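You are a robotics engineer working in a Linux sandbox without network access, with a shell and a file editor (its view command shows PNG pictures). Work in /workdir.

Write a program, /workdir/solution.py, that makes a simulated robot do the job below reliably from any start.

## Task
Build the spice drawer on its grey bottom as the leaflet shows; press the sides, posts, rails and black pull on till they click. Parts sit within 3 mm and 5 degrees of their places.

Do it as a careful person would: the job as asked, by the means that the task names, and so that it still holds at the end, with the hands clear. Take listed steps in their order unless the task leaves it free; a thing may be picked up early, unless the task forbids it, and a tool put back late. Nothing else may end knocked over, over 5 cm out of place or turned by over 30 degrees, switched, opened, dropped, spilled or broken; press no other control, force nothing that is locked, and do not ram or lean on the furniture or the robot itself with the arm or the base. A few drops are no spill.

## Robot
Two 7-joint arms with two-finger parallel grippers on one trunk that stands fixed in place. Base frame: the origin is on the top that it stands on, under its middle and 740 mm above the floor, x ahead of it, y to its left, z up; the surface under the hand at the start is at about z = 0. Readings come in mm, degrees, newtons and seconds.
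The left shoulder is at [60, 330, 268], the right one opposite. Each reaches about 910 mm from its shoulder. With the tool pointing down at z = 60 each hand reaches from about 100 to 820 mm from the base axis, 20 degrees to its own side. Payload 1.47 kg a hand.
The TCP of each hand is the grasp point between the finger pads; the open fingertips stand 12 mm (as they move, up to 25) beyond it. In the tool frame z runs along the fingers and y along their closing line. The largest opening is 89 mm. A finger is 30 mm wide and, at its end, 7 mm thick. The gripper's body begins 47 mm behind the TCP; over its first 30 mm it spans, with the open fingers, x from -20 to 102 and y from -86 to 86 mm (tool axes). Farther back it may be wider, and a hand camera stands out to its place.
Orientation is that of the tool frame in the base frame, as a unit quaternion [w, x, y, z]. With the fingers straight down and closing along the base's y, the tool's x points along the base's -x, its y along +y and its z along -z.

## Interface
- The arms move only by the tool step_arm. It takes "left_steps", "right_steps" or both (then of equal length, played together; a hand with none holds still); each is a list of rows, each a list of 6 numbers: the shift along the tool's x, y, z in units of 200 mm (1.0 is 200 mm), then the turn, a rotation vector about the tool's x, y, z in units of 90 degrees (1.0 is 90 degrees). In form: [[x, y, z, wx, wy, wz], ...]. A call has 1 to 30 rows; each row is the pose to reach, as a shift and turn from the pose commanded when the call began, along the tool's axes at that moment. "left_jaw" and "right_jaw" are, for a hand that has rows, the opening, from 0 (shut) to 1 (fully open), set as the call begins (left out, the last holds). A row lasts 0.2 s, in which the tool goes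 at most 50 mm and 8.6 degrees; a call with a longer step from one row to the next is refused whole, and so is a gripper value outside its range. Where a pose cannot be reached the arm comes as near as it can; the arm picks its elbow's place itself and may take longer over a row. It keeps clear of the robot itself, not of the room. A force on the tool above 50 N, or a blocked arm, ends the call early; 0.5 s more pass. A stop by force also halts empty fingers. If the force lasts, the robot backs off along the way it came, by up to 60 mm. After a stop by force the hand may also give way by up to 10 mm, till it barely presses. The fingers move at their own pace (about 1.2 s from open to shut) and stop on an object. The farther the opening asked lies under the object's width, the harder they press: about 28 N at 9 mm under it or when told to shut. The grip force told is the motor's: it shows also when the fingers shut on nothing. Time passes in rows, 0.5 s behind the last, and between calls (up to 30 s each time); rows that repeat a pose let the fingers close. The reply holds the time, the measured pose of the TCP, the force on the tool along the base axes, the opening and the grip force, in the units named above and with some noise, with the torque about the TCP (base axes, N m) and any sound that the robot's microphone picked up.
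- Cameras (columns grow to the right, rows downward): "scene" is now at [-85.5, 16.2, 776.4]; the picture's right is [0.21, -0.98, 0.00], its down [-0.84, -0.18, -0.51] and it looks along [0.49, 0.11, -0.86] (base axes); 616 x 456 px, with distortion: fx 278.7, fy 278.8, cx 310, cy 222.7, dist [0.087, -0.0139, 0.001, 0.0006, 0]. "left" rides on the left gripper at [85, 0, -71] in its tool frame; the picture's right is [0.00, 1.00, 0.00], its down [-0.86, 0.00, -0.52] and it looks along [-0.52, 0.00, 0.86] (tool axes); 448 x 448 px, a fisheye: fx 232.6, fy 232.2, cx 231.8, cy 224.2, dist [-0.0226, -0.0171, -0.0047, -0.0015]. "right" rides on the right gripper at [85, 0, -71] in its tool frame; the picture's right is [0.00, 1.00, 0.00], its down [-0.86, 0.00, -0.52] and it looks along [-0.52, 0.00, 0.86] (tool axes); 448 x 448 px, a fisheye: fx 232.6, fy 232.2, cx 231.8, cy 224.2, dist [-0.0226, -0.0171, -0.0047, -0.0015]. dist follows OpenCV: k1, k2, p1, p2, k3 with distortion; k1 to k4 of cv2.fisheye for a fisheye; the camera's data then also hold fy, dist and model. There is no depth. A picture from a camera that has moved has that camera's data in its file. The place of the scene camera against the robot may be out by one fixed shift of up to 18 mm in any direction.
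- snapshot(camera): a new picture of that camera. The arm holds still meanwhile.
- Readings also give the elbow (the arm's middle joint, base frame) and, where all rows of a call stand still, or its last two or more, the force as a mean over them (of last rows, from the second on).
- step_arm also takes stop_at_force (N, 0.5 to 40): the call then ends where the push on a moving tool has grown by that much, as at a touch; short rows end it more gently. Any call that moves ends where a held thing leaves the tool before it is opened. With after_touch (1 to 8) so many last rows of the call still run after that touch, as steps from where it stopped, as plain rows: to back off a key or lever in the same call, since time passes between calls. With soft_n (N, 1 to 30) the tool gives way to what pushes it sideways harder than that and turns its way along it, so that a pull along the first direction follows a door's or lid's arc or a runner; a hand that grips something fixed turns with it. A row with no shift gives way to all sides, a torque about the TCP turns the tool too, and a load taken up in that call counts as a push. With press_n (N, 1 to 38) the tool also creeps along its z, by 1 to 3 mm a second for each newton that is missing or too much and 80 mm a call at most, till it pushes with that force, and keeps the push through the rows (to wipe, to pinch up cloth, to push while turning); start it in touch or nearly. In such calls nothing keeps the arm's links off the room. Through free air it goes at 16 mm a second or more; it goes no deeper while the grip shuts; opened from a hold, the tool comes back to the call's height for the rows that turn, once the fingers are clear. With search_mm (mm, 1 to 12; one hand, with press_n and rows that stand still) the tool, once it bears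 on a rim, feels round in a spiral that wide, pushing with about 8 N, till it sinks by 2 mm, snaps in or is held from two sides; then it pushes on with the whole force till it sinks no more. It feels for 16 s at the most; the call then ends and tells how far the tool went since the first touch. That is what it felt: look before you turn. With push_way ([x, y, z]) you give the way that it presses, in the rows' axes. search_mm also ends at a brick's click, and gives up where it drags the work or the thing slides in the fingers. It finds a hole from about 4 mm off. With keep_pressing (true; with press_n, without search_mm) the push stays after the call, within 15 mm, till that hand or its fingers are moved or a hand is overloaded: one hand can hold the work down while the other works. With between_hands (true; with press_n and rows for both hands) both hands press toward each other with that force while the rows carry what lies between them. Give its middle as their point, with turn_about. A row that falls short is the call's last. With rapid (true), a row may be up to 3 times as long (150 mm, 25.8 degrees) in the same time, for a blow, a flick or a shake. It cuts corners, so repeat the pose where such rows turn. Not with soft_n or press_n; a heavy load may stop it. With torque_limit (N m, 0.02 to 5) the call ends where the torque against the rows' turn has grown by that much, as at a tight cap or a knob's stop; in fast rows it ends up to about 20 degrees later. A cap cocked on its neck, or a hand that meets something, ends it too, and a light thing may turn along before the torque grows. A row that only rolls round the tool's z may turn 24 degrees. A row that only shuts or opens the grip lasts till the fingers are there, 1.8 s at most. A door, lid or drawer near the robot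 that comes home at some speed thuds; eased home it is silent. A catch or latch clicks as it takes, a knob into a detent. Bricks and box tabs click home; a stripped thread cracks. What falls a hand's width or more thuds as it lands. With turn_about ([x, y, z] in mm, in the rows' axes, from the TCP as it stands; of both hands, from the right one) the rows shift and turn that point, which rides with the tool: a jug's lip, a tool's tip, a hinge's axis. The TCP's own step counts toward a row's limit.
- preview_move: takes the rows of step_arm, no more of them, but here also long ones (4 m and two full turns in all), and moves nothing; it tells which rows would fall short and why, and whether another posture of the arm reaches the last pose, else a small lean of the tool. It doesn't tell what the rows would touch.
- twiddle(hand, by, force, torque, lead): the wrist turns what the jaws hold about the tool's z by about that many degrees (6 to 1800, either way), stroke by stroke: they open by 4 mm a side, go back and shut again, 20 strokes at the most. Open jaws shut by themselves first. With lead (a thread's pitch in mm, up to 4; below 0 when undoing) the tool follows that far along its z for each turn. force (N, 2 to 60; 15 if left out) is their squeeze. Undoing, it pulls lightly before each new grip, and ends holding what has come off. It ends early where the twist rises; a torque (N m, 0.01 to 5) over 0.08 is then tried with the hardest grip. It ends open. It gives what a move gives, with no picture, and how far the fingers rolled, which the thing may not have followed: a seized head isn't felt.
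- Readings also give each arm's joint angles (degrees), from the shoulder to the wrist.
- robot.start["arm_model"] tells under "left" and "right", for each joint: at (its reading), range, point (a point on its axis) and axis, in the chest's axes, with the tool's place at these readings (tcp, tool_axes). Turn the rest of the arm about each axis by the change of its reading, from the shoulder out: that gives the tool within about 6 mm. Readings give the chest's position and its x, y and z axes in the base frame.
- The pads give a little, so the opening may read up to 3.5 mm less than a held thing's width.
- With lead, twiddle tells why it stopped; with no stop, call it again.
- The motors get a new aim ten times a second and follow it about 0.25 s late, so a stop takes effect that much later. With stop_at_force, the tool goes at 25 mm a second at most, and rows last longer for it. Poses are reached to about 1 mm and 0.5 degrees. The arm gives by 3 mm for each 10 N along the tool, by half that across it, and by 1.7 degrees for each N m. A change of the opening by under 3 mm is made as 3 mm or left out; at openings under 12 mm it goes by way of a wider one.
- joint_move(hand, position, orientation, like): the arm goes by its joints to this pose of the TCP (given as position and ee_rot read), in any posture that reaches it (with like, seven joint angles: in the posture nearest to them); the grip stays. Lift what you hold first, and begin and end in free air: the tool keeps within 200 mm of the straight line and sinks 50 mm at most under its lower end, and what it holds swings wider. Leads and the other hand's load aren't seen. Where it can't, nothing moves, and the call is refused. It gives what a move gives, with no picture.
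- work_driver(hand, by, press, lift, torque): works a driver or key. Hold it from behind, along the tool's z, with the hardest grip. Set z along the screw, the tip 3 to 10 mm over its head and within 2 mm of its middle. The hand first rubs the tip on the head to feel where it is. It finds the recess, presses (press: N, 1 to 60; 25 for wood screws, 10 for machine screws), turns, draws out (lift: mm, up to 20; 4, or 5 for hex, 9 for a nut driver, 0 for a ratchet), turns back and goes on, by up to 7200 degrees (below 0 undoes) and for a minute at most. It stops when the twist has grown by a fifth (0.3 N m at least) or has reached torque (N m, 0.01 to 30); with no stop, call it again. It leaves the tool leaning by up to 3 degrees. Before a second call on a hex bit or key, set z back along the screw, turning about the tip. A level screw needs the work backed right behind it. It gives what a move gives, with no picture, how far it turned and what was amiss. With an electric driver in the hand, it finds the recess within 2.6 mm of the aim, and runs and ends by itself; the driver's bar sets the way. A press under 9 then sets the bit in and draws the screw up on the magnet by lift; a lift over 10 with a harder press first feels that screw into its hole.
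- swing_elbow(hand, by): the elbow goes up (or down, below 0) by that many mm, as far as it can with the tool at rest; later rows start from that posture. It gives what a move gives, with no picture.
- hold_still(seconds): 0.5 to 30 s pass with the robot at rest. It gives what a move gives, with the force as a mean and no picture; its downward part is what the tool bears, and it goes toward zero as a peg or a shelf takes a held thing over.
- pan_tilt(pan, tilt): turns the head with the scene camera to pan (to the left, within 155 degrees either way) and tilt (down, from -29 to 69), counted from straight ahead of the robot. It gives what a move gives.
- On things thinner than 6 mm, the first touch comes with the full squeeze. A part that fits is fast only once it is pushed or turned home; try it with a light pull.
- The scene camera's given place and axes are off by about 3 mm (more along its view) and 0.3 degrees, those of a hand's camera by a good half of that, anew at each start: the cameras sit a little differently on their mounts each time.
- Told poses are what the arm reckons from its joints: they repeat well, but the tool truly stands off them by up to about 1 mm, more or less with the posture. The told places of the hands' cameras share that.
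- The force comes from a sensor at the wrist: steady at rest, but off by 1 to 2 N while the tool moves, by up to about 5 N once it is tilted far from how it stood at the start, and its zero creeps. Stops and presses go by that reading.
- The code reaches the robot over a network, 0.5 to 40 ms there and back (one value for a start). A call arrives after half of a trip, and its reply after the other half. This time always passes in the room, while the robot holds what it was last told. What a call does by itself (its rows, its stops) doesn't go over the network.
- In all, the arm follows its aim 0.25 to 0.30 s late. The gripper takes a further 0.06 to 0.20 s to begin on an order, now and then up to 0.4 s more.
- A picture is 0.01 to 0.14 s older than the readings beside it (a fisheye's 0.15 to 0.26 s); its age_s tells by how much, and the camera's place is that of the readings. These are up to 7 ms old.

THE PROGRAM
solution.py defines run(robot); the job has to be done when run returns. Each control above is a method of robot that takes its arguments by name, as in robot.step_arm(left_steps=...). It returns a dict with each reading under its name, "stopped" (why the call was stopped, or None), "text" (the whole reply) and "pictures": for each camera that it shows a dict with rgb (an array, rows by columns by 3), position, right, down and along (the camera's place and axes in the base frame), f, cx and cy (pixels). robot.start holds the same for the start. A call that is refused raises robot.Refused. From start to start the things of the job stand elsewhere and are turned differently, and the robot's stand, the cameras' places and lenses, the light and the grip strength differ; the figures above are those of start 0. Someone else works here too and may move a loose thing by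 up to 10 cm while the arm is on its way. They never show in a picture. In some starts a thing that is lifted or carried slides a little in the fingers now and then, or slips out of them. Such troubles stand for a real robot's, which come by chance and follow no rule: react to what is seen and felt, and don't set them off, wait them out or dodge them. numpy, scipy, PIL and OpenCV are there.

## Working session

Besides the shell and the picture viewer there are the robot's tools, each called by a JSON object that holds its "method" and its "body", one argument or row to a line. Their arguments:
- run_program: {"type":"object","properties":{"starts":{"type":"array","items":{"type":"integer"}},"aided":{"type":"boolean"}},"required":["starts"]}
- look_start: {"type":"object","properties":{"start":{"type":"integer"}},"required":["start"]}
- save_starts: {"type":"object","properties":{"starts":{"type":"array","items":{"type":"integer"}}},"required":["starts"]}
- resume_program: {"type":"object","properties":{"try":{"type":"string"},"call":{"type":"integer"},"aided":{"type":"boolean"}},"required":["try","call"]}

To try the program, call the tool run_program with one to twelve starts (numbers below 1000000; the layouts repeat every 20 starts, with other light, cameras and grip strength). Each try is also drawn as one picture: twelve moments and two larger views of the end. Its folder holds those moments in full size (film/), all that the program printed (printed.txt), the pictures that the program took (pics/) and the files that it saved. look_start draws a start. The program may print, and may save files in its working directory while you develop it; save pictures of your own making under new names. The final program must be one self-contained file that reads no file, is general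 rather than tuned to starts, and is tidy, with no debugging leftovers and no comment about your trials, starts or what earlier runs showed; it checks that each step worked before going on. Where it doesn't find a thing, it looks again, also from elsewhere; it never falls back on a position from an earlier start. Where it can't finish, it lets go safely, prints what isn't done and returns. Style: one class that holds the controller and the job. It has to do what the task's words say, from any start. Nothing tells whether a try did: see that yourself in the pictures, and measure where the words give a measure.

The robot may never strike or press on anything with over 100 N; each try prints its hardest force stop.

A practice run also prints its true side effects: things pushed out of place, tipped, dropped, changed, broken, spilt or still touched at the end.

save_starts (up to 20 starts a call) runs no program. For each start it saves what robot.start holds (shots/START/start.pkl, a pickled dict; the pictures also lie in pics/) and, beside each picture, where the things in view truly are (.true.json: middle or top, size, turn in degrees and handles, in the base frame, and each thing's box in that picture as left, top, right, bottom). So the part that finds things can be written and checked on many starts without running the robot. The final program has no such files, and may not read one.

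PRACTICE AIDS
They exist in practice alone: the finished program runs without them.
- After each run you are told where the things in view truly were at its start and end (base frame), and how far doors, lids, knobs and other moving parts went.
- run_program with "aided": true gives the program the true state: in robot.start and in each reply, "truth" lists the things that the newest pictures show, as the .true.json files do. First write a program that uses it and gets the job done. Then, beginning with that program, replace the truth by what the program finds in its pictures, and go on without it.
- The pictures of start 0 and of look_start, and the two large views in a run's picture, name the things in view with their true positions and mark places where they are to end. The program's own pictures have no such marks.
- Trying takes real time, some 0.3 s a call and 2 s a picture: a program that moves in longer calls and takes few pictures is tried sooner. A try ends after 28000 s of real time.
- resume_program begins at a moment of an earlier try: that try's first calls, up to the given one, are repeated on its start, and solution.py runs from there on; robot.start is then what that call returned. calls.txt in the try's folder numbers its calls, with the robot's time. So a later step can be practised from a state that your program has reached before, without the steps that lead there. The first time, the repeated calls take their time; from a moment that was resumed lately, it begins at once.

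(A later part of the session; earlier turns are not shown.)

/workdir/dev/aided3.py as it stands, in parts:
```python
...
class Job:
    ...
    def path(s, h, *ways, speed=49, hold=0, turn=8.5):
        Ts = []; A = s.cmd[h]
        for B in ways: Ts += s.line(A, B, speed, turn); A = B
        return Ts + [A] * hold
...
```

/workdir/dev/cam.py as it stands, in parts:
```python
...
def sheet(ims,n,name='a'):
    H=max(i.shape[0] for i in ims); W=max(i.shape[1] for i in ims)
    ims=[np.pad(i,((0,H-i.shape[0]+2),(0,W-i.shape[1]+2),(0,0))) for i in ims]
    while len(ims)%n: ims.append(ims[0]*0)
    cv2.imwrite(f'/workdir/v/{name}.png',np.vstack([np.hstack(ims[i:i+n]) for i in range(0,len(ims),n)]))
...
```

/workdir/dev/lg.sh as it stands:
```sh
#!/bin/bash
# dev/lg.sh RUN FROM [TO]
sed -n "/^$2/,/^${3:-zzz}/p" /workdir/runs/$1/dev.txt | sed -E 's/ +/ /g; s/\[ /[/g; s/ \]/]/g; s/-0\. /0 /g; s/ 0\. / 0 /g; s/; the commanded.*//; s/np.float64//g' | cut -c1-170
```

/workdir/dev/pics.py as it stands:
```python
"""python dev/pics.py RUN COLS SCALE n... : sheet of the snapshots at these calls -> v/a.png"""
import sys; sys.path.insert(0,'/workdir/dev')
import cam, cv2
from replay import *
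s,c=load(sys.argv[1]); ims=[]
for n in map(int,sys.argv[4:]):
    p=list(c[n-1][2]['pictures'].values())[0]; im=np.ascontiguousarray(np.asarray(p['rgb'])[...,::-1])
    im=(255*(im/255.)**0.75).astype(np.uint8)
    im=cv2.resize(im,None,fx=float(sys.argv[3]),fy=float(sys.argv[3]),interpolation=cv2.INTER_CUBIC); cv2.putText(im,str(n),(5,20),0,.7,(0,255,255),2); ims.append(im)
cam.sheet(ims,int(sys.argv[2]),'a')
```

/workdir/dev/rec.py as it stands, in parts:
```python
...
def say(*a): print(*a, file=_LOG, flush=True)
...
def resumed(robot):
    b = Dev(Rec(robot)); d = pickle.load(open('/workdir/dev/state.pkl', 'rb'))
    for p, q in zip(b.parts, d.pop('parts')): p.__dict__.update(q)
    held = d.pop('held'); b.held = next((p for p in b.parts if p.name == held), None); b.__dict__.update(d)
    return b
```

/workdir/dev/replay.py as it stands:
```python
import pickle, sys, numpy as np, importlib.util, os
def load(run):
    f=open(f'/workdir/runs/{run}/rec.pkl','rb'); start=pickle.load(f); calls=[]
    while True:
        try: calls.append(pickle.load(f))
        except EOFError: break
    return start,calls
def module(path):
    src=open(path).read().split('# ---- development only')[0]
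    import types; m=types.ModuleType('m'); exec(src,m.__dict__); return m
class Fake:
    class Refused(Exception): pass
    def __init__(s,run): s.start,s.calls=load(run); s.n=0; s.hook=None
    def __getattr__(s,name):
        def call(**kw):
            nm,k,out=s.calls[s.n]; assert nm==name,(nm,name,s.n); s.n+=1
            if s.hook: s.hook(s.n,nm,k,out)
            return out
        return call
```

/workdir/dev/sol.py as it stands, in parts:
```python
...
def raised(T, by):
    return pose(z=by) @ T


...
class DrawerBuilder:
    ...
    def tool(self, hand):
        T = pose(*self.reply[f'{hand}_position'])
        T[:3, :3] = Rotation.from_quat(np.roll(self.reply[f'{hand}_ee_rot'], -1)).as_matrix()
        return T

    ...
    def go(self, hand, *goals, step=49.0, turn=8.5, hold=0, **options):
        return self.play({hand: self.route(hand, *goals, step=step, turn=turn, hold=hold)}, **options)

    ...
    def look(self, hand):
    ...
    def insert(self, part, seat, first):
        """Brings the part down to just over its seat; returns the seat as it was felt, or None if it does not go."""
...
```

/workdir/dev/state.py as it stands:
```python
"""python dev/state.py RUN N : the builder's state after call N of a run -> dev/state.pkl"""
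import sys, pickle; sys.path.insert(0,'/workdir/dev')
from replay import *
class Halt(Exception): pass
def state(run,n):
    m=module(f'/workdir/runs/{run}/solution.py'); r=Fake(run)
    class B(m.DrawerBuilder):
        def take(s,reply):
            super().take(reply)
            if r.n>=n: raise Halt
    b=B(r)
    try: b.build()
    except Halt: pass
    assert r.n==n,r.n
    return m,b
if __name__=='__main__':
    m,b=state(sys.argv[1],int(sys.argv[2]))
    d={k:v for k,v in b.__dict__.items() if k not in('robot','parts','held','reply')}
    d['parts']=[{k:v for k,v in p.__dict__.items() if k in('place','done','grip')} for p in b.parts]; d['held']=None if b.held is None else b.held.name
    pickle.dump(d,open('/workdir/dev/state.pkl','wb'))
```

```bash
cd /workdir; dev/lg.sh 025_start47 "FASTEN 7" | grep -v "fit" | awk '/push_home/{printf "\n%s",$0; next} /heard/{printf " %s",$2; next} /press/{split($0,a,"[][]"); split(a[2],p," "); split(a[4],f," "); if (f[3]>2) printf " %s(%s,%s,%s)", p[3],f[1],f[2],f[3]}' | cut -c1-330 | head -12; echo; dev/lg.sh 025_start47 "left rail" "FASTEN 7" | grep -v "fit" | awk '/push_home|^[a-z]|felt/{printf "\n%s",substr($0,1,50); next} /heard/{printf " %s",$2; next} /press/{split($0,a,"[][]"); split(a[2],p," "); split(a[4],f," "); if (f[3]>2) printf " %s(%s,%s,%s)", p[3],f[1],f[2],f[3]}' | cut -c1-330
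```

```text
 push_home left side (22,) 1 -6.(-1.6,-0.3,7.9) -6.(-0.8,0.6,12.4) -6.1(-2.1,0.2,19.1) -6.1(-1.7,0.6,22.3)
 push_home right side (22,) 1 -4.3(-0.7,-0.7,2.7) -4.3(0.,-0.1,7.4) -4.3(-0.6,-0.9,11.8) -4.3(-1.7,-2.7,18.1) -4.3(-1.1,-1.4,20.4) -4.3(0.,-1.1,21.1) pop
 push_home left rail (22,) 3 -5.(0.9,0.4,2.1) -5.1(-0.4,0,8.3) -5.2(0.8,1.6,12.6) -5.3(-2.8,0.8,21.2)
 push_home right rail (22,) 3 -4.4(0.6,-0.4,3.) -4.4(0.4,-0.1,8.5) -4.5(-0.6,-0.4,15.4) -4.6(-1.3,-0.2,20.7) -4.6(-0.2,-0.1,22.1)
 push_home pull (22,) 1 -4.5(-0.9,-1.7,4.4) -4.6(1.,1.7,7.9) -4.7(-0.7,-2.5,16.5) -4.7(1.6,-0.8,18.7) -4.7(0.7,-2.8,22.9)
 push_home left side (32,) 2 -5.9(-0.9,0.8,5.4) -5.9(-1.8,0,10.8) -5.9(-3.7,1.,17.9) -5.9(-4.6,0.3,24.7) -6.(-5.7,1.2,29.8) -5.9(-6.2,0,31.4)
 push_home right side (32,) 2 -4.4(0.7,0.6,3.5) -4.4(-1.6,-0.1,8.3) snap -4.5(-2.6,-1.4,14.4) -4.5(-3.6,-1.6,20.2) pop -4.5(-0.1,0.6,6.5) snap -4.5(-1.1,-0.3,12.4) -4.5(-0.5,0.2,17.4) pop -4.3(-1.2,-0.7,2.6) -4.3(0.3,0.4,7.1) snap -4.3(-2.1,-1.3,12.4) -4.4(-3.4,-2.8,18.5)
 push_home left rail (32,) 4 -6.1(-2.,1.8,4.7) -6.2(-1.5,-0.5,11.1) -6.3(-2.9,1.8,17.3) -6.3(-7.4,0.8,26.4) -6.3(-4.4,1.,30.4) -6.3(-5.,-1.,31.9)
 push_home right rail (32,) 4 -5.3(-1.4,-0.9,7.5) -5.4(-1.6,-0.6,11.6) -5.5(-4.2,-4.1,20.3) -5.5(-3.3,-4.,26.3) -5.5(-6.,-4.8,32.)
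 push_home pull (32,) 2 -4.4(-0.4,-1.2,3.2) -4.5(-0.1,0.8,7.6) -4.6(-1.5,-2.1,13.4) -4.7(-3.,-4.1,20.5) pop -4.8(-3.3,-2.9,26.1) -4.8(-4.4,-3.7,30.9) -4.8(-4.5,-3.5,31.1)
 push_home left side (45,) 3 -5.9(-0.2,0,2.8) -5.9(-0.8,-0.7,7.8) snap -5.9(-0.4,1.,14.2) -5.9(-2.2,0.2,22.6)


left rail 556.5 #519
 felt [-0.12 0.06 0 0. 0 0.] grip [0.53 0 4.05 0 0 0.8(-3.1,0.3,5.5) 0.8(-1.4,0.1,10.) 0.8(-2.1,-2.,12.)
 push_home left rail (22,) 0 -5.(-0.4,0.3,2.8) -5.1(-0.1,0.2,9.6) -5.2(-0.6,-0.1,14.4) -5.4(-5.1,0.8,23.7)
 push_home left rail (32,) 1 -6.(0.1,1.6,4.) -6.1(-1.8,1.8,11.8) -6.2(1.3,2.2,16.) -6.2(0.,2.,24.) -6.2(2.2,2.7,30.6) -6.2(1.8,3.,30.6) -6.2(1.3,0.1,32.)
 push_home left rail (45,) 2 -6.(-0.8,0.6,6.1) -6.(-0.9,0,10.8) -6.1(-5.,0.8,19.4) -6.1(-4.1,0.5,25.5) -6.1(-6.7,1.1,31.8) -6.2(-7.9,0.1,38.7) -6.2(-8.7,1.1,43.9) -6.2(-9.,-0.4,45.6)
right rail 626.5 #584 1.7(-3.2,-1.4,6.1) -4.6(-1.1,1.5,4.1) -4.7(-2.8,-0.6,10.8)
 felt [-0.83 0.17 0 0. 0 0.] grip [-0.04 0 4.12 0  1.9(-3.3,-1.6,8.5) 1.8(-1.,0.3,9.9) 1.8(0.3,0.6,11.)
 push_home right rail (22,) 0 -4.2(-1.9,-1.1,4.9) -4.3(-1.1,-0.5,11.4) -4.4(-1.4,-0.1,16.2) -4.4(-3.6,-2.4,22.7)
 push_home right rail (32,) 1 -5.1(-0.3,-0.7,2.3) -5.2(-1.5,-0.8,7.7) -5.4(-0.5,-0.3,14.4) -5.4(-0.7,-2.2,20.5) -5.4(0.2,-2.1,27.) -5.4(0.5,-1.6,30.1) -5.5(-0.3,-2.2,32.5)
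 push_home right rail (45,) 2 -5.3(-0.4,-1.3,7.8) -5.3(-1.6,-1.7,14.5) -5.3(-2.,-1.8,18.9) -5.4(-4.8,-2.7,26.1) -5.4(-3.7,-1.7,31.5) -5.4(-5.7,-3.6,37.3) -5.4(-6.6,-3.8,43.8) -5.4(-6.3,-3.6,44.)
pull 696.6 #650
 felt [0.81 -0.35 0 0. 0 0.] grip [0.42 0 3.67 0 0 0.8(-1.2,-1.7,5.) 0.6(-1.7,0.1,12.2)
 push_home pull (22,) 0 -3.5(-0.7,-0.9,4.2) -3.7(-1.9,0.4,11.6) -3.9(-2.8,0,19.1) -3.9(-1.7,-0.1,20.4) -3.9(-2.2,1.2,22.1)
 push_home pull (32,) 1 -3.5(-0.6,-0.4,4.2) -3.7(-0.1,1.1,10.6) -3.8(-0.5,0.2,16.2) -4.(-1.1,-0.6,23.4) -4.(0,0.2,29.7) snap -5.3(-0.8,0.1,30.9) -5.3(-0.7,0,30.6)
```

```bash
cd /workdir; dev/lg.sh 025_start44 "post 2" | head -20; dev/lg.sh 025_start44 "front" "oak divider 1" | head -48 | cut -c1-130
```

```text
post 2 492.0 #449
 fit <genexpr> [-0.97 -0.3 0.02 0 0 0.] 0.53 22
 fit <genexpr> [-0.26 0.04 0 0. 0 0.] 0.59 22
 fit <genexpr> [-0.83 1.43 0.02 0 0. 0.] 0.62 22
 fit <genexpr> [2.04 0.53 -0.03 0 0. 0.] 0.51 19
 fit <genexpr> [3.23 -1.27 -0.04 0 0 0.] 0.36 19
 fit <genexpr> [-1.38 2.61 -0.05 0 0. 0.] 0.34 19
 fit <genexpr> [1.25 0.89 0 0 0 0.] 0.55 22
 fit <genexpr> [3.39 -1.25 0.01 0 0 0.] 0.49 20
 fit <genexpr> [3.4 0.18 -0.02 0 0 0.] 0.45 20
 fit <genexpr> [3.05 0.63 -0.01 0 0. 0.] 0.43 20
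 fit <genexpr> [-0.73 3.54 0 0 0 0.] 0.27 22
 fit <genexpr> [2.83 0 -0.03 0 0 0.] 0.28 22
 fit <genexpr> [0.64 -0.12 -0.01 0 0. 0.] 0.67 22
 fit <genexpr> [2.34 0.6 0.01 0 0. 0.] 0.46 19
 fit <genexpr> [0.46 -0.98 0.02 0 0 0.] 0.33 19
 fit <genexpr> [0.53 2.12 -0.05 0 0 0.] 0.35 19
 fit <genexpr> [-0.65 1.38 -0.01 0 0. 0.] 0.49 20
 fit <genexpr> [0.42 2.05 -0.05 0 0 0.] 0.39 19
 fit <genexpr> [-0.09 2.17 -0.05 0 0 0.] 0.40 19
front 140.5 #125
 fit <genexpr> [-1.49 0.11 0.26 0 0. -0.01] 0.75 124
 TRUE oak drawer front [0.1 -8.4 -51.2] tilt 0
 fit see_drawer [0.14 -0.48 0.61 -0.02 0.01 -0.04] 0.81 147
 fit see_drawer [0.07 -0.09 0.05 0 0 -0.04] 0.89 86
 #141 insert err [0.1 0.07 -0.43 -0.24 0.08 0.14] [-0.4 0.1 0.4]
 #142 g56 aim -1.5 0.0 0.0 6.0 -1.1 | is -1.5 0.4 0.7 5.5 -1.3 | F -0.1 0.0 -0.0 -0.1 0.2
 #143 g56 aim -1.5 0.0 0.0 6.0 -3.3 | is -1.3 0.1 0.4 6.5 -2.3 | F -0.1 0.0 -0.4 -0.0 0.3
 heard pop 161.8
 #144 g56 aim 0.1 -0.1 -0.1 -1.1 -3.3 | is -0.1 0.8 0.4 -0.7 -2.7 | F -0.2 0.0 -0.3 0.2 -0.0
 #145 g56 aim 0.0 -0.1 -0.1 -3.3 -3.3 | is -0.4 -0.1 0.2 -1.9 -3.3 | F 0.1 -0.5 -0.1 1.2 -0.2
 #146 g56 aim 0.5 0.7 -0.1 -1.1 -3.3 | is 0.1 0.4 -0.4 -0.1 -3.4 | F -0.7 -0.4 -0.0 0.6 0.2
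 #147 g56 aim 0.3 0.7 -0.1 -2.2 -3.3 | is 0.9 0.3 -0.5 -2.6 -2.2 | F 0.0 -1.8 -0.0 -0.3 0.2
 #148 g56 aim 0.4 -0.2 -0.1 -3.3 -3.3 | is 0.5 0.5 0.1 -2.9 -2.2 | F -0.4 -0.6 -0.1 0.2 0.9
 STOP stopped in row 8 (left hand): the force on the tool changed by as much as was asked
 felt None grip [-0.03 0 -9.95 0 -0.79 0.]
 TRUE oak drawer front [4.2 -8.8 -50.8] tilt 12
 fit see_drawer [-0.05 0.7 0.2 -0.01 0.02 -0.08] 0.81 147
 fit see_drawer [0.12 -0.04 0.03 0 0 -0.01] 0.89 86
 #160 insert err [0.37 -0.12 -0.32 -0.08 0.06 -0.04] [-0.2 0.2 -0.1]
 #161 g56 aim 1.5 0.0 0.0 -1.1 6.0 | is 1.1 0.0 -0.1 -1.3 6.3 | F -0.1 0.0 -0.0 0.0 -0.0
 #162 g56 aim 1.5 0.0 0.0 -3.3 6.0 | is 1.8 0.2 -0.0 -2.7 6.6 | F -0.3 0.0 -0.0 -0.1 0.3
 #163 g56 aim -0.1 0.0 0.0 -3.3 -1.1 | is 0.0 -0.3 -0.5 -2.8 -1.0 | F -0.2 -0.2 -0.2 -0.2 0.1
 #164 g56 aim -0.1 0.0 0.0 -3.3 -3.3 | is -0.8 -0.2 -0.3 -2.6 -3.2 | F -0.3 0.0 -0.0 -0.2 0.3
 STOP stopped in row 8 (left hand): the force on the tool changed by as much as was asked
 felt None grip [-0.03 0 -9.95 0 -0.79 0.]
 TRUE oak drawer front [4.7 -8.8 -51.2] tilt 13
 fit see_drawer [0.07 -0.19 -0.09 0 0.01 -0.18] 0.80 148
 fit see_drawer [0.16 0.07 0.02 0 0 0.04] 0.88 87
 #176 insert err [0.42 -0.08 -0.8 0 -0.18 0.08] [-0.2 0.4 0.4]
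 #177 g56 aim -1.5 0.0 0.0 6.0 -1.1 | is -1.0 -0.0 0.3 6.2 -1.2 | F 0.0 0.2 0.1 -0.2 -0.1
 #178 g56 aim -1.5 0.0 0.0 6.0 -3.3 | is -1.6 -0.1 0.2 7.0 -3.1 | F -0.2 0.1 0.0 -0.3 0.1
 #179 g56 aim 0.1 0.0 0.0 -1.1 -3.3 | is 0.2 0.1 0.1 -0.1 -3.7 | F -0.1 0.2 0.1 -0.2 -0.0
 #180 g56 aim 0.1 0.0 0.0 -3.3 -3.3 | is 0.0 -0.5 -0.2 -2.2 -3.8 | F 0.1 0.1 0.1 -0.1 -0.2
 STOP stopped in row 6 (left hand): the force on the tool changed by as much as was asked
 felt None grip [-0.03 0 -9.95 0 -0.79 0.]
 SET DOWN #182
 STOP stopped in row 13 (left hand): the force on the tool changed by as much as was asked
 TRUE oak drawer front [0.5 -8.1 -44.] tilt 1
 fit see_drawer [0.48 -0.13 0.82 -0.02 0.01 0.2] 0.83 149
 fit see_drawer [0.12 -0.04 0.05 0 0 -0.01] 0.93 87
 #198 insert err [0.13 0.46 -0.34 0.08 -0.24 0.09] [-0.5 0.2 0.3]
 #199 g56 aim -1.5 0.0 0.0 6.0 -1.1 | is -1.5 -0.2 -0.5 5.7 -0.5 | F -0.0 0.2 0.1 0.1 0.1
 #200 g56 aim -1.5 0.0 0.0 6.0 -3.3 | is -1.0 0.5 0.2 5.0 -3.5 | F -0.0 0.0 -0.0 0.0 0.1
 #201 g56 aim 0.1 0.0 0.0 -1.1 -3.3 | is -0.6 0.3 -0.0 -0.7 -2.7 | F -0.1 -0.0 -0.0 -0.1 0.1
 #202 g56 aim 0.1 0.0 0.0 -3.3 -3.3 | is 0.3 -0.5 -0.8 -3.4 -3.4 | F 0.0 0.0 0.0 0.0 0.1
 felt [0. 0 0. 0 0. -0.] grip [0.34 0 -9.76 0 0 0.]
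 #205 press [-0.2 0 -1.4] [0.1 -0.3 0.2]
```

```bash
cd /workdir; cat > dev/pr.py <<'E'
import re,sys,glob
want=sys.argv[2]
for d in sorted(glob.glob(f'/workdir/runs/{sys.argv[1]}*')):
    out=[]; cur=None; stage=''
    for l in open(d+'/dev.txt'):
        if l[0]!=' ': cur=None; stage=l.split()[0]+l.split()[1][:2]
        elif 'push_home' in l:
            cur=None
            if want in l:
                w=l.split(); cur=[f'{stage[-1]}{w[1][0]}{w[-1]}:']; out.append(cur); last=0; pend=''
        elif cur is not None:
            if 'heard' in l:
                for k in re.findall('snap|pop',l): pend+=k[0].upper()
                if 'P' in pend and pend[-1]=='P': cur.append(f'^{last:.0f}{pend}'); pend=''; last=0
            elif 'press' in l:
                f=[float(x) for x in re.findall(r'\[([^\]]*)\]',l)[1].split()]
                if pend: cur.append(f'{pend}{last:.0f}-{f[2]:.0f}'); pend=''
                last=f[2]
                if cur[-1][0]=='~': cur.pop()
                cur.append(f'~{last:.0f}')
    print(d[-2:],' '.join(''.join(x for i,x in enumerate(c) if x[0]!='~' or i==len(c)-1) for c in out))
E
python dev/pr.py 025 side; python dev/pr.py 025 pull; python - <<'E'
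import sys; sys.path.insert(0,'/workdir/dev')
from replay import *
s,c=load('025_start47')
for n,k,o in c:
    if o.get('heard'): print(o['heard'], [l for l in o['text'].split('\n') if 'heard' in l]); break
E
```

```text
41 5l0:S11-19~20 7l0:S8-16~21 7r0:~24 7l0:^2PS8-14~32 7r1:~31 7l2:S7-13^19PS6-15~20 7r2:~44
42 4l0:S3-12~18 4r0:S9-18~22 6l0:S7-14~23 6r0:S5-10~14 6l0:S9-16~21 6r0:S8-14~19 6l0:S11-16~25 6r0:S7-14~19
43 5l0:S4-12~19
44 
45 5l0:~22 5r0:S10-18~22 7l1:~23 7r0:^22P 7l2:S9-17~23 7r1:S12-18~23 7l2:S11-16~24 7r1:^0PS8-12^2PS7-13~46
46 5l0:~21 5r0:S11-19~22
47 5l0:~21 5r0:S10-18^21PS11-19~22 7l1:~22 7r1:^21P 7l2:~31 7r2:S8-14^20PS6-12^17PS7-12~18 7l3:S8-14~23 7r4:^46P
48 
49 5l0:S4-10~19 6l0:S11-18~21 6r0:~22 6l0:~35 6r1:^31PS0-0^32P 6l1:S9-17~21 6r3:S8-15~22
50 3l0:S8-12^21PS10-15~24 3r0:S5-13^21PS10-18~22 3l1:~29 3r1:~37 3l2:~45 3r2:~45 5l3:S12-18~21 5r3:S10-14~20 5l3:^27P^26P 5r3:S9-15^21PS8-14~20 5l4:S11-18~25 5r4:~45
51 5l0:~22 5r0:S10-18~20 8l1:~24 8r0:^24P 8l2:~32 8r1:S10-14~20 8l3:~44 8r1:~44
52 
41 7p0:~22 7p1:~31 7p2:S30-36~41 7p2:~23 7p3:^24P~31 7p4:^14P~44
42 5p0:S14-19~22 5p0:~33 5p1:~45 6p2:^14PP~22 6p3:^8P^15P~32 6p4:^9PP~45
43 
44 
45 0p0:~23 0p1:~31 0p2:S30-36~44 7p2:^7P~23 7p3:^19P~31 7p4:^12P^24P~46
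46 9p0:S18-21~20
47 9p0:~22 9p1:S30-31~31 7p1:~23 7p2:^20P~31 7p3:^44P
48 
49 5p0:~21 5p1:S25-30~32 5p1:~45 6p2:~23 6p3:^31P 6p4:^14P^26P~44
50 7p0:~22 7p1:S19-24~31 7p1:~46 5p2:~23 5p3:~32 5p4:^12P~45
51 5p0:~20 5p1:S18-20~28 8p1:~23 8p2:~31 8p3:~44
52 
snap ['heard: snap']
```

```bash
cd /workdir; python - <<'E'
import sys; sys.path.insert(0,'/workdir/dev')
from replay import *
s,c=load('025_start44')
print([i+1 for i,(n,k,o) in enumerate(c) if n=='snapshot' and i>420])
E
python dev/pics.py 025_start44 3 1 451 453 455
```

```text
[422, 428, 449, 451, 453, 455, 462, 464, 466, 473, 475, 477, 484, 486, 488]
```

View /workdir/v/a.png

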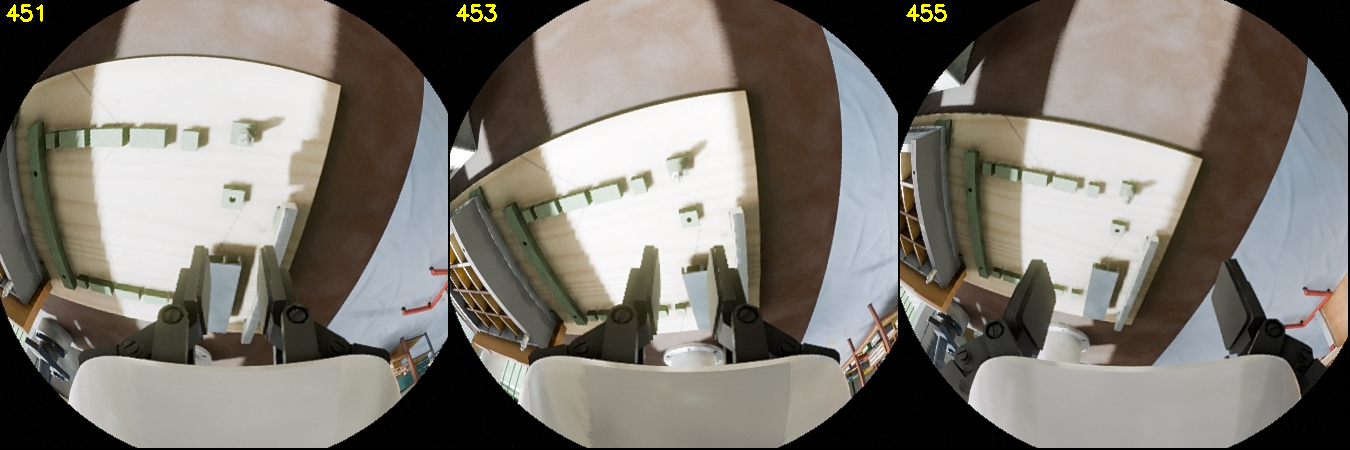

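```bash
cd /workdir; for r in 025_start43 025_start48; do tail -8 runs/$r/dev.txt | cut -c1-200; done; python - <<'E'
import sys; sys.path.insert(0,'/workdir/dev')
from replay import *
import cam, cv2
ims=[]
for r in ('025_start43','025_start48'):
    s,c=load(r)
    sn=[i for i,(n,k,o) in enumerate(c) if n=='snapshot'][-2:]
    for i in range(sn[0]-6,sn[0]):
        n,k,o=c[i]
        if n=='step_arm': print(i+1,len(k.get('right_steps',[])),o['time_s'],o['right_position'],o['right_width'],o['stopped'],o.get('heard'))
    for i in sn:
        im=np.ascontiguousarray(np.asarray(c[i][2]['pictures']['right']['rgb'])[...,::-1]); ims.append(cv2.resize((255*(im/255.)**0.75).astype(np.uint8)[30:330,40:410],None,fx=1.8,fy=1.8,interpolation=cv2.INTER_CUBIC))
cam.sheet(ims,2,'a')
E
```

```text
     #599 press [-0.5 -0.3 -5.7] [-2.9 -1.9 21.5]
pull 663.1 #601
   fit <genexpr> [ 0.76  0.13 -0.19  0.    0.    0.11] 0.84 32
      STOP stopped in row 5 (right hand): the held thing left the tool; the commanded pose is now the measured one
   NOT HOLDING in travel 0.0
LOST pull #608
   survey #610 [('edge pull', [285.0, -341.0, 29.0], -8.0, 174)]
   survey #612 [('edge pull', [285.0, -341.0, 29.0], -8.0, 174)]
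   fit <genexpr> [ 0.13 -0.73 -0.5   0.    0.    0.03] 0.78 78
   fit calibrate_on [-0.37 -0.05  0.1   0.   -0.01  0.03] 0.76 41
   mount right [ 2.63  0.61 -0.55 -0.02  0.03  0.04]
      STOP stopped in row 4 (right hand): the held thing left the tool; the commanded pose is now the measured one
   NOT HOLDING in travel 0.0
LOST right side #59
   survey #61 [('left drawer side', [323.0, 294.0, 54.0], -90.0, 0), ('right drawer side', [307.0, 12.0, 34.0], -90.0, 82)]
   survey #63 [('left drawer side', [323.0, 294.0, 54.0], -90.0, 0), ('right drawer side', [307.0, 12.0, 34.0], -90.0, 82)]
604 1 666.8 [285.2, -283.2, 69.8] 54.3 None None
605 6 668.5 [285.7, -283.1, 43.6] 54.3 None None
606 1 669.9 [285.5, -283.1, 43.4] 37.6 None None
607 2 670.8 [285.4, -283.3, 59.4] 37.6 None None
608 16 672.3 [270.7, -213.2, 180.4] 0.0 stopped in row 5 (right hand): the held thing left the tool; the commanded pose is now the measured one None
609 6 674.1 [331.0, -213.6, 230.3] 88.9 None None
55 6 75.2 [304.8, -20.9, 82.4] 29.7 None None
56 1 76.5 [304.7, -20.8, 82.4] 14.0 None None
57 2 77.7 [304.5, -21.4, 98.8] 14.0 None None
59 8 79.0 [314.6, 29.7, 177.8] 0.0 stopped in row 4 (right hand): the held thing left the tool; the commanded pose is now the measured one None
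60 5 80.5 [330.0, 29.7, 230.1] 88.8 None None
```

View /workdir/v/a.png

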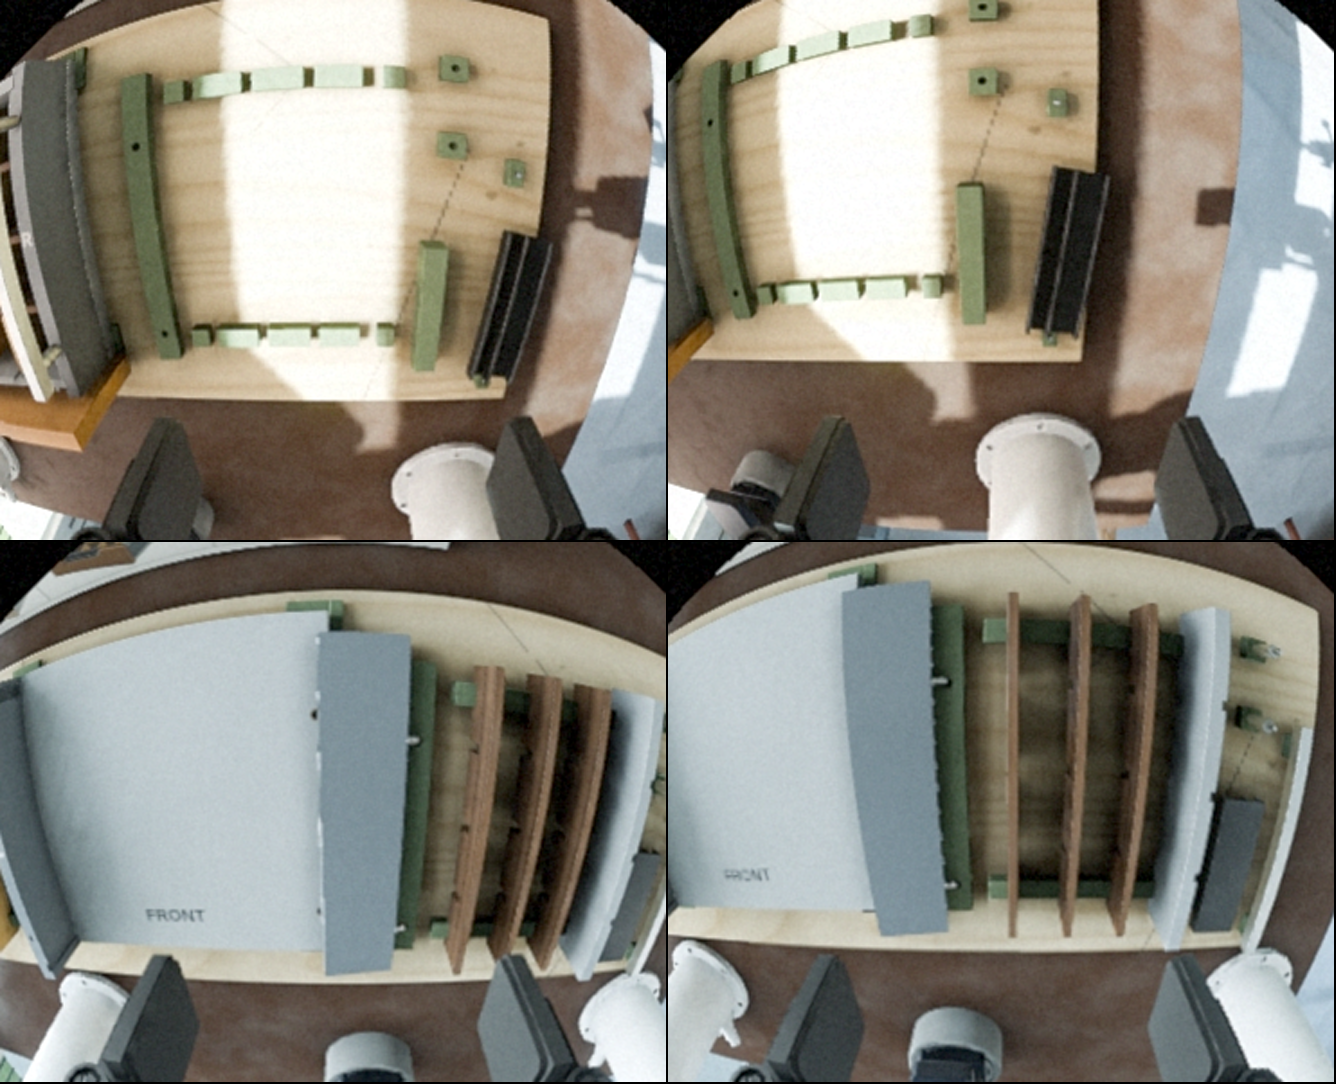

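```bash
cd /workdir; dev/lg.sh 025_start51 "left rail" "right rail" | head -30 | cut -c1-120; dev/lg.sh 025_start45 "front" "oak divider 1" | grep -v "fit " | head -22 | cut -c1-130; echo; for r in 41 42 45 46 47 49 50; do dev/lg.sh 025_start$r "post 1" "FASTEN" | awk '/^post/{printf "\n%s%s:",$1,$2} /felt/{printf " | "} /heard/{printf " %s",$2} /push_home/{printf " FT"} /press/{split($0,a,"[][]"); split(a[2],p," "); split(a[4],f," "); if (f[3]>2.5) printf " %s/%.0f", p[3],f[3]}' | cut -c1-130 | head -4; done
```

```text
left rail 542.6 #481
 fit <genexpr> [-1.62 0.23 -0.07 0 0. 0.02] 0.86 46
 TRUE gallery rail [0.5 0.2 -6.7] tilt 0
 fit see_drawer [0.19 0.84 0.19 -0.01 0.01 -0.09] 0.75 356
 fit see_drawer [-0.09 -0.02 0 0 0. -0.01] 0.85 25
 #497 insert err [-0.02 0.28 0.16 0.12 0.23 0.17] [0.4 0.2 0.3]
 #499 press [0.5 0.2 -0.7] [-1.1 -1. 2.2]
 #500 press [0 0.4 -2.5] [-0.8 -1.8 5.3]
 #501 press [-0.3 0.4 -3.1] [0.3 -0.6 6.2]
 #502 press [-0.2 0.4 -4.] [-3.6 -0.9 10.4]
 felt [-0.2 0.37 0 0. 0 -0.] grip [-0.06 0 4.07 0 0 0.]
 #505 press [0.1 0 2.4] [-4.9 -1.6 8.4]
 #506 press [0.1 0 2.3] [-0.7 -2.7 9.4]
 #507 press [0.1 0 2.3] [-3.4 0.8 14.8]
 fit see_drawer [0.07 -0.14 -0.19 0 0 -0.08] 0.75 567
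 fit see_drawer [0.03 -0.55 0 0. 0 0.04] 0.88 33
 fit check [1.22 1.62 0.12 0 -0.26 -0.17] 0.69 46
 push_home left rail (22,) 0
 #514 press [0.1 0.1 -1.6] [-0.6 0.2 0.4]
 #515 press [0.4 -0.1 -1.6] [-2.7 1.1 5.3]
 #516 press [0.2 -0.1 -1.7] [-1.8 0.9 11.8]
 #517 press [0.1 0.1 -1.9] [-2.8 0.5 16.8]
 #518 press [0. 0 -2.] [-4.1 2.1 22.7]
 push_home left rail (32,) 1
 #522 press [0. 0 -1.1] [-0.3 0.1 0.2]
 #523 press [0. 0 -3.7] [0. -0.1 0.5]
 #524 press [0.1 -0.1 -4.7] [-1.3 0.2 2.8]
 #525 press [-0.2 -0.1 -4.9] [-1.2 -1.3 8.6]
 #526 press [-0.3 -0.2 -5.] [-1.2 1. 14.7]
 #527 press [-0.4 -0.1 -5.1] [-3.2 1.2 22.2]
front 130.9 #112
 TRUE oak drawer front [-0.5 -8.6 -51.6] tilt 1
 #128 insert err [0.56 0.2 0.04 -0.08 0.08 0.09] [-0.3 -0.1 0.4]
 heard pop 150.2
 #129 g56 aim -1.5 0.0 0.0 6.0 -1.1 | is -1.6 -0.5 -0.4 5.8 -0.7 | F -0.5 0.2 -0.0 -0.1 0.3
 heard snap 150.9
 #130 g56 aim -1.6 0.0 0.0 6.0 -3.3 | is -1.4 -0.5 -0.5 6.0 -0.8 | F -0.7 0.2 0.1 0.3 2.4
 heard pop 151.7
 #131 g56 aim -1.8 0.0 0.8 6.0 -1.1 | is -1.5 -0.1 -0.0 5.6 -0.8 | F -0.1 0.1 0.0 0.2 -0.1
 heard snap 152.4
 #132 g56 aim -1.8 0.0 0.8 6.0 -2.2 | is -1.6 -0.3 -0.3 5.7 -0.7 | F -0.3 0.0 -0.0 0.1 -0.1
 #133 g56 aim -1.9 0.0 0.8 6.0 -3.3 | is -2.1 -0.3 -0.3 5.9 -2.5 | F 0.2 0.2 0.1 0.0 -0.5
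 heard pop 153.9
 #134 g56 aim 0.1 0.4 0.8 -1.1 -3.3 | is -0.8 0.3 0.3 -0.4 -3.4 | F 0.2 0.1 0.1 1.0 -0.1
 #135 g56 aim 0.6 1.2 0.8 -1.1 -3.3 | is -0.5 0.4 0.5 0.1 -3.6 | F -0.8 0.1 -0.0 1.6 -0.0
 #136 g56 aim 0.8 2.0 0.8 -1.1 -3.3 | is 0.6 1.6 0.3 -0.2 -3.4 | F 0.2 -0.9 0.0 2.0 -0.2
 #137 g56 aim 1.3 0.8 0.8 -1.1 -3.3 | is 0.5 1.2 0.3 -0.3 -3.2 | F -0.2 -0.4 0.1 1.7 -0.2
 #138 g56 aim 1.7 -0.2 0.8 -1.1 -3.3 | is 1.0 0.9 -0.1 -0.2 -3.2 | F -2.2 0.2 0.6 0.5 0.4
 #139 g56 aim 1.2 -0.2 1.0 -2.2 -3.3 | is 1.0 -0.2 -0.2 -2.1 -3.5 | F -1.6 0.7 -0.2 0.3 0.1
 heard pop 158.5
 #140 g56 aim 0.8 0.1 1.0 -3.3 -3.3 | is 0.7 -0.2 -0.1 -3.8 -3.5 | F -0.3 0.1 -0.1 0.1 -0.2
 STOP stopped in row 10 (left hand): the force on the tool changed by as much as was asked


post1: |  0.6/5 snap -0.7/11 -0.7/18
post2: |  1./4 snap 0./9 -0.1/15
post3: |  0.4/5 0.1/12 snap -0.7/16 -2.5/21

post1: |  pop 0.6/6 snap -0.5/14 -1.5/21 FT -5.2/4 -5.5/12 -5.6/18 -5.7/27 FT -5./3 -5.2/9 -5.4/16 -5.5/26 -5.5/31 -5.5/32 FT -5.4
post2: |  1.2/7 1./9 snap 0.3/15 -0.1/21
post3: -0.3/4 -6./4 snap -7.1/8 -7.1/11 |  0.4/6 0.4/15 -0.7/19 -3.6/20 -5.4/21 -6.5/23 -7.6/24 FT -8.5/9 -8.7/17 -8.8/24 FT -8.3/

post1: |  0.4/4 0.3/10 snap -0.7/18 -1.8/20
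post2: snap pop -1./7 |  0.9/5 snap -0.2/7 -0.2/15
post3: -0.1/4 -0.2/8 -0.2/10 -0.1/3 -0.1/10 -0.1/4 -0.1/8 -0.2/12 -0.2/4 -0.3/10 |  0.1/5 snap -0.8/8 -0.9/18 pop FT -4.4/4 snap -

post1: -0.7/3 |  0.7/4 snap -0.5/10 -0.6/20
post2: |  1.2/4 1.1/10 snap 0.2/15 0.1/19
post3: |  -0.3/3 snap -1.5/8 -1.5/15

post1: pop |  0.8/6 snap 0.1/10 -0.2/20
post2: 0.2/8 0.2/10 |  1./3 0.8/10 snap 0.1/13 -0.1/20
post3: |  0.5/5 snap -0.6/8 -0.7/16

post1: |  snap -0.2/10 -0.2/13
post2: |  0.9/4 0.7/11 snap -0.3/14 -0.5/20
post3: |  1.2/4 snap -0.3/10 -0.6/19

post1: |  0.8/6 0.6/13 snap -0.2/19 -2.5/21
post2: |  1.1/5 snap 0.2/10 0.2/14
post3: snap -1.1/7 -1.1/8 -1.2/12 |  5.7/16 5.6/20 3.6/20 FT FT FT
```

```bash
cd /workdir; dev/lg.sh 025_start45 "front" "oak divider 1" | grep -v "fit " | tail -n +23 | grep -vE "g56" | cut -c1-110; python - <<'E'
import sys; sys.path.insert(0,'/workdir/dev')
from replay import *
np.set_printoptions(precision=1,suppress=True,linewidth=160)
for r in ('025_start45','025_start44','025_start41','025_start42','025_start46'):
    s,c=load(r)
    print(r,'grip force',np.median([o['left_finger_force'] for n,k,o in c if n=='step_arm' and 17<o['left_width']<19 and o['left_finger_force']>5]))
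    for i,(n,k,o) in enumerate(c):
        if n=='step_arm' and 17<o['left_width']<19 and k.get('stop_at_force')==9: print(i+1,len(k['left_steps']),o['left_position'],o['left_force'],o['left_torque'],bool(o['stopped']))
E
```

```text
 felt None grip [-0.06 0 -10.23 0 -0.01 0.]
 TRUE oak drawer front [-0.4 -8.3 -51.7] tilt 1
 SLID by touch 8.6 #151
 STOP stopped in row 10 (left hand): the force on the tool changed by as much as was asked
 felt None grip [-0.06 0 -1.6 0 -0.01 0.]
 TRUE oak drawer front [3.1 -8.6 -42.7] tilt 12
 #167 insert err [0.23 0.04 0.17 0.08 0.25 0.14] [-0.7 0.3 0.3]
 STOP stopped in row 10 (left hand): the force on the tool changed by as much as was asked
 felt None grip [-0.06 0 -1.6 0 -0.01 0.]
 SET DOWN #173
 TRUE oak drawer front [-1.2 -8.6 -50.6] tilt 0
 #189 insert err [-0.02 0.37 0.16 -0.24 -0.08 0.17] [-0.8 0 0.6]
 STOP stopped in row 10 (left hand): the force on the tool changed by as much as was asked
 felt None grip [-0.17 0 -11.75 0 -0.99 0.]
 TRUE oak drawer front [-0.1 -8.2 -51.4] tilt 1
 #213 insert err [0.49 -0.27 -0.25 0.08 0.1 -0.23] [-0.7 0 0.4]
 felt [0. -0.85 0 0. 0 0.07] grip [-0.23 0 -11.85 0 -1.27 0.]
 #227 press [0.5 0.3 -0.4] [3.8 0.4 1.6]
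 #228 press [0.6 0.2 -0.8] [-0.2 -1.9 6.2]
oak divider 1 256.1 #233
025_start45 grip force 27.9
141 11 [232.4, 118.6, 133.5] [1.9, -2.5, -7.4] [-0.12, -0.03, -0.17] True
156 11 [231.2, 119.4, 145.2] [0.2, -0.6, -2.6] [0.03, -0.03, 0.04] True
172 11 [232.1, 119.6, 144.9] [-0.2, -0.3, -3.0] [0.16, -0.07, 0.03] True
175 14 [355.7, 558.0, 112.1] [1.4, -0.8, 1.2] [0.02, 0.25, -0.04] False
202 11 [232.7, 119.6, 132.0] [0.1, 0.4, -5.0] [0.03, -0.03, -0.04] True
225 11 [232.7, 120.8, 117.2] [0.2, -0.3, -4.7] [0.06, 0.0, -0.09] False
025_start44 grip force 28.0
149 11 [233.5, 19.2, 144.7] [0.5, -0.4, -2.2] [0.0, 0.07, 0.02] True
165 11 [233.7, 20.2, 144.9] [0.3, 0.2, -3.2] [-0.1, 0.09, 0.0] True
181 11 [234.0, 20.7, 154.0] [0.6, -0.7, -4.3] [0.05, 0.09, 0.0] True
184 14 [355.2, 458.5, 119.8] [0.5, -0.7, -1.9] [0.06, -0.19, -0.04] True
203 11 [234.0, 20.7, 120.0] [0.5, -0.3, -4.6] [0.02, 0.09, 0.0] False
025_start41 grip force 27.8
142 11 [233.3, 120.3, 118.0] [-0.1, 0.4, -3.6] [-0.13, -0.02, -0.01] False
025_start42 grip force 27.8
138 11 [183.5, 169.7, 120.0] [0.5, -0.1, -4.6] [0.05, 0.09, 0.0] False
025_start46 grip force 27.9
146 11 [233.4, 119.7, 119.1] [0.7, 0.3, -3.7] [-0.14, 0.07, -0.02] False
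```

```bash
cd /workdir; python dev/state.py 025_start45 140; cat > dev/x3.py <<'E'
def run(robot):
    b = resumed(robot); h = 'left'
    T = b.aim[h]
    for d in range(3, 53, 3):
        b.go(h, raised(T, -d), hold=1)
        l = b.load(h); say(d, (b.tool(h) - T)[:3, 3].round(1), l[:3].round(1), l[3:].round(2))
        if l[2] > 12: break
    b.look(h)
    o = b.robot.snapshot(camera='scene'); say([(t['name'], t['centre'], t['yaw'], t['tilt']) for t in o['truth'] if 'drawer' in t['name']])
E
cat dev/sol.py dev/rec.py dev/x3.py > solution.py; cat dev/ex.sh
```

```text
left side: in
right side: in
back: in
d=$(ls -d /workdir/runs/* | tail -1); date +%T; /workdir/dev/lg.sh $(basename $d) "--" | grep -v "#" | sed 's/ heard//' | tr '\n' ';' | sed 's/;--/\n--/g' | cut -c1-${1:-500}; echo
```

{"method": "resume_program", "body": {
  "try": "025_start45",
  "call": 140,
  "aided": true
}}

```text
start 45: the program ran to its end; ended at 171 s after 15 calls; force stops 0; side effects: spice front is still touched; picture: runs/026_start45/film.png
truly, at the start (base frame, mm): drawer back middle [355.0, -232.0, 43.0], turned 0.0 degrees; oak drawer front middle [355.0, 549.0, 71.0], turned 180.0 degrees; oak divider middle [355.0, 352.0, 38.0], turned 0.0 degrees; oak divider middle [355.0, 392.0, 38.0], turned 0.0 degrees; oak divider middle [355.0, 432.0, 38.0], turned 0.0 degrees; walnut divider middle [355.0, -112.0, 38.0], turned 0.0 degrees; walnut divider middle [355.0, -152.0, 38.0], turned 0.0 degrees; walnut divider middle [355.0, -192.0, 38.0], turned 0.0 degrees; left drawer side middle [355.0, 310.0, 50.0], turned -90.0 degrees; right drawer side middle [355.0, -70.0, 50.0], turned -90.0 degrees; rail post middle [445.0, 485.0, 39.0], turned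 -90.0 degrees; rail post middle [490.0, 485.0, 39.0], turned -90.0 degrees; rail post middle [405.0, -285.0, 39.0], turned -90.0 degrees; rail post middle [460.0, -285.0, 39.0], turned -90.0 degrees; gallery rail middle [305.0, 483.0, 34.0], turned -90.0 degrees; gallery rail middle [305.0, -332.0, 34.0], turned -90.0 degrees
truly, at the end (base frame, mm): drawer back middle [491.0, 120.0, 59.0], turned -90.0 degrees; oak drawer front middle [241.0, 118.0, 93.0], turned -90.0 degrees; oak divider middle [355.0, 352.0, 38.0], turned 0.0 degrees; oak divider middle [355.0, 392.0, 38.0], turned 0.0 degrees; oak divider middle [355.0, 432.0, 38.0], turned 0.0 degrees; walnut divider middle [355.0, -112.0, 38.0], turned 0.0 degrees; walnut divider middle [355.0, -152.0, 38.0], turned 0.0 degrees; walnut divider middle [355.0, -192.0, 38.0], turned 0.0 degrees; left drawer side middle [373.0, 246.0, 55.0], turned -90.0 degrees; right drawer side middle [373.0, -6.0, 55.0], turned -90.0 degrees; rail post middle [445.0, 485.0, 39.0], turned -90.0 degrees; rail post middle [490.0, 485.0, 39.0], turned -90.0 degrees; rail post middle [405.0, -285.0, 39.0], turned -90.0 degrees; rail post middle [460.0, -285.0, 39.0], turned -90.0 degrees; gallery rail middle [305.0, 483.0, 34.0], turned -90.0 degrees; gallery rail middle [305.0, -332.0, 34.0], turned -90.0 degrees
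```

```bash
cd /workdir; dev/ex.sh
```

```text
00:32:50
```

```bash
cd /workdir; cat runs/026_start45/dev.txt | cut -c1-400; python dev/pics.py 026_start45 1 2 14
```

```text
3 [ 0.5 -0.7 -2.5] [ 0.2 -0.7  0.5] [-0.05 -0.06 -0.02]
6 [ 0.7 -0.7 -5.8] [ 0.1 -1.4  0.9] [-0.08 -0.09 -0.06]
9 [ 0.2 -0.5 -8.3] [ 0.4 -2.3  1.2] [-0.08 -0.02 -0.04]
12 [  0.3  -0.6 -11.2] [ 0.  -1.2  0.8] [-0.09 -0.04 -0.03]
15 [  0.1  -0.6 -13.8] [ 0.  -2.6  1.4] [-0.13 -0.11 -0.04]
18 [  0.2  -0.9 -17.4] [-0.2 -3.   1.9] [-0.14 -0.14 -0.03]
21 [  0.1  -0.9 -20.1] [ 0.  -2.9  1.6] [-0.13 -0.1  -0.06]
24 [  0.5  -0.9 -23.1] [-0.4 -2.8  2. ] [-0.12 -0.09 -0.06]
27 [  0.4  -1.3 -25.9] [-0.2 -3.3  1.5] [-0.11 -0.13 -0.06]
30 [  0.2  -1.4 -28.3] [-0.2 -2.3  3.1] [-0.17 -0.11 -0.07]
33 [  0.2  -1.2 -30.7] [-0.2 -2.5  5.2] [-0.13 -0.16 -0.07]
36 [  0.3  -1.2 -33. ] [-1.2 -1.5  8.5] [-0.12 -0.1  -0.08]
39 [  0.8  -1.1 -34.7] [-2.2 -0.7 12.1] [-0.14 -0.08 -0.11]
[('drawer back', [491.0, 120.0, 59.0], -90.0, 0), ('oak drawer front', [241.0, 118.0, 93.0], -90.0, 1), ('left drawer side', [373.0, 246.0, 55.0], -90.0, 4), ('right drawer side', [373.0, -6.0, 55.0], -90.0, 4)]
```

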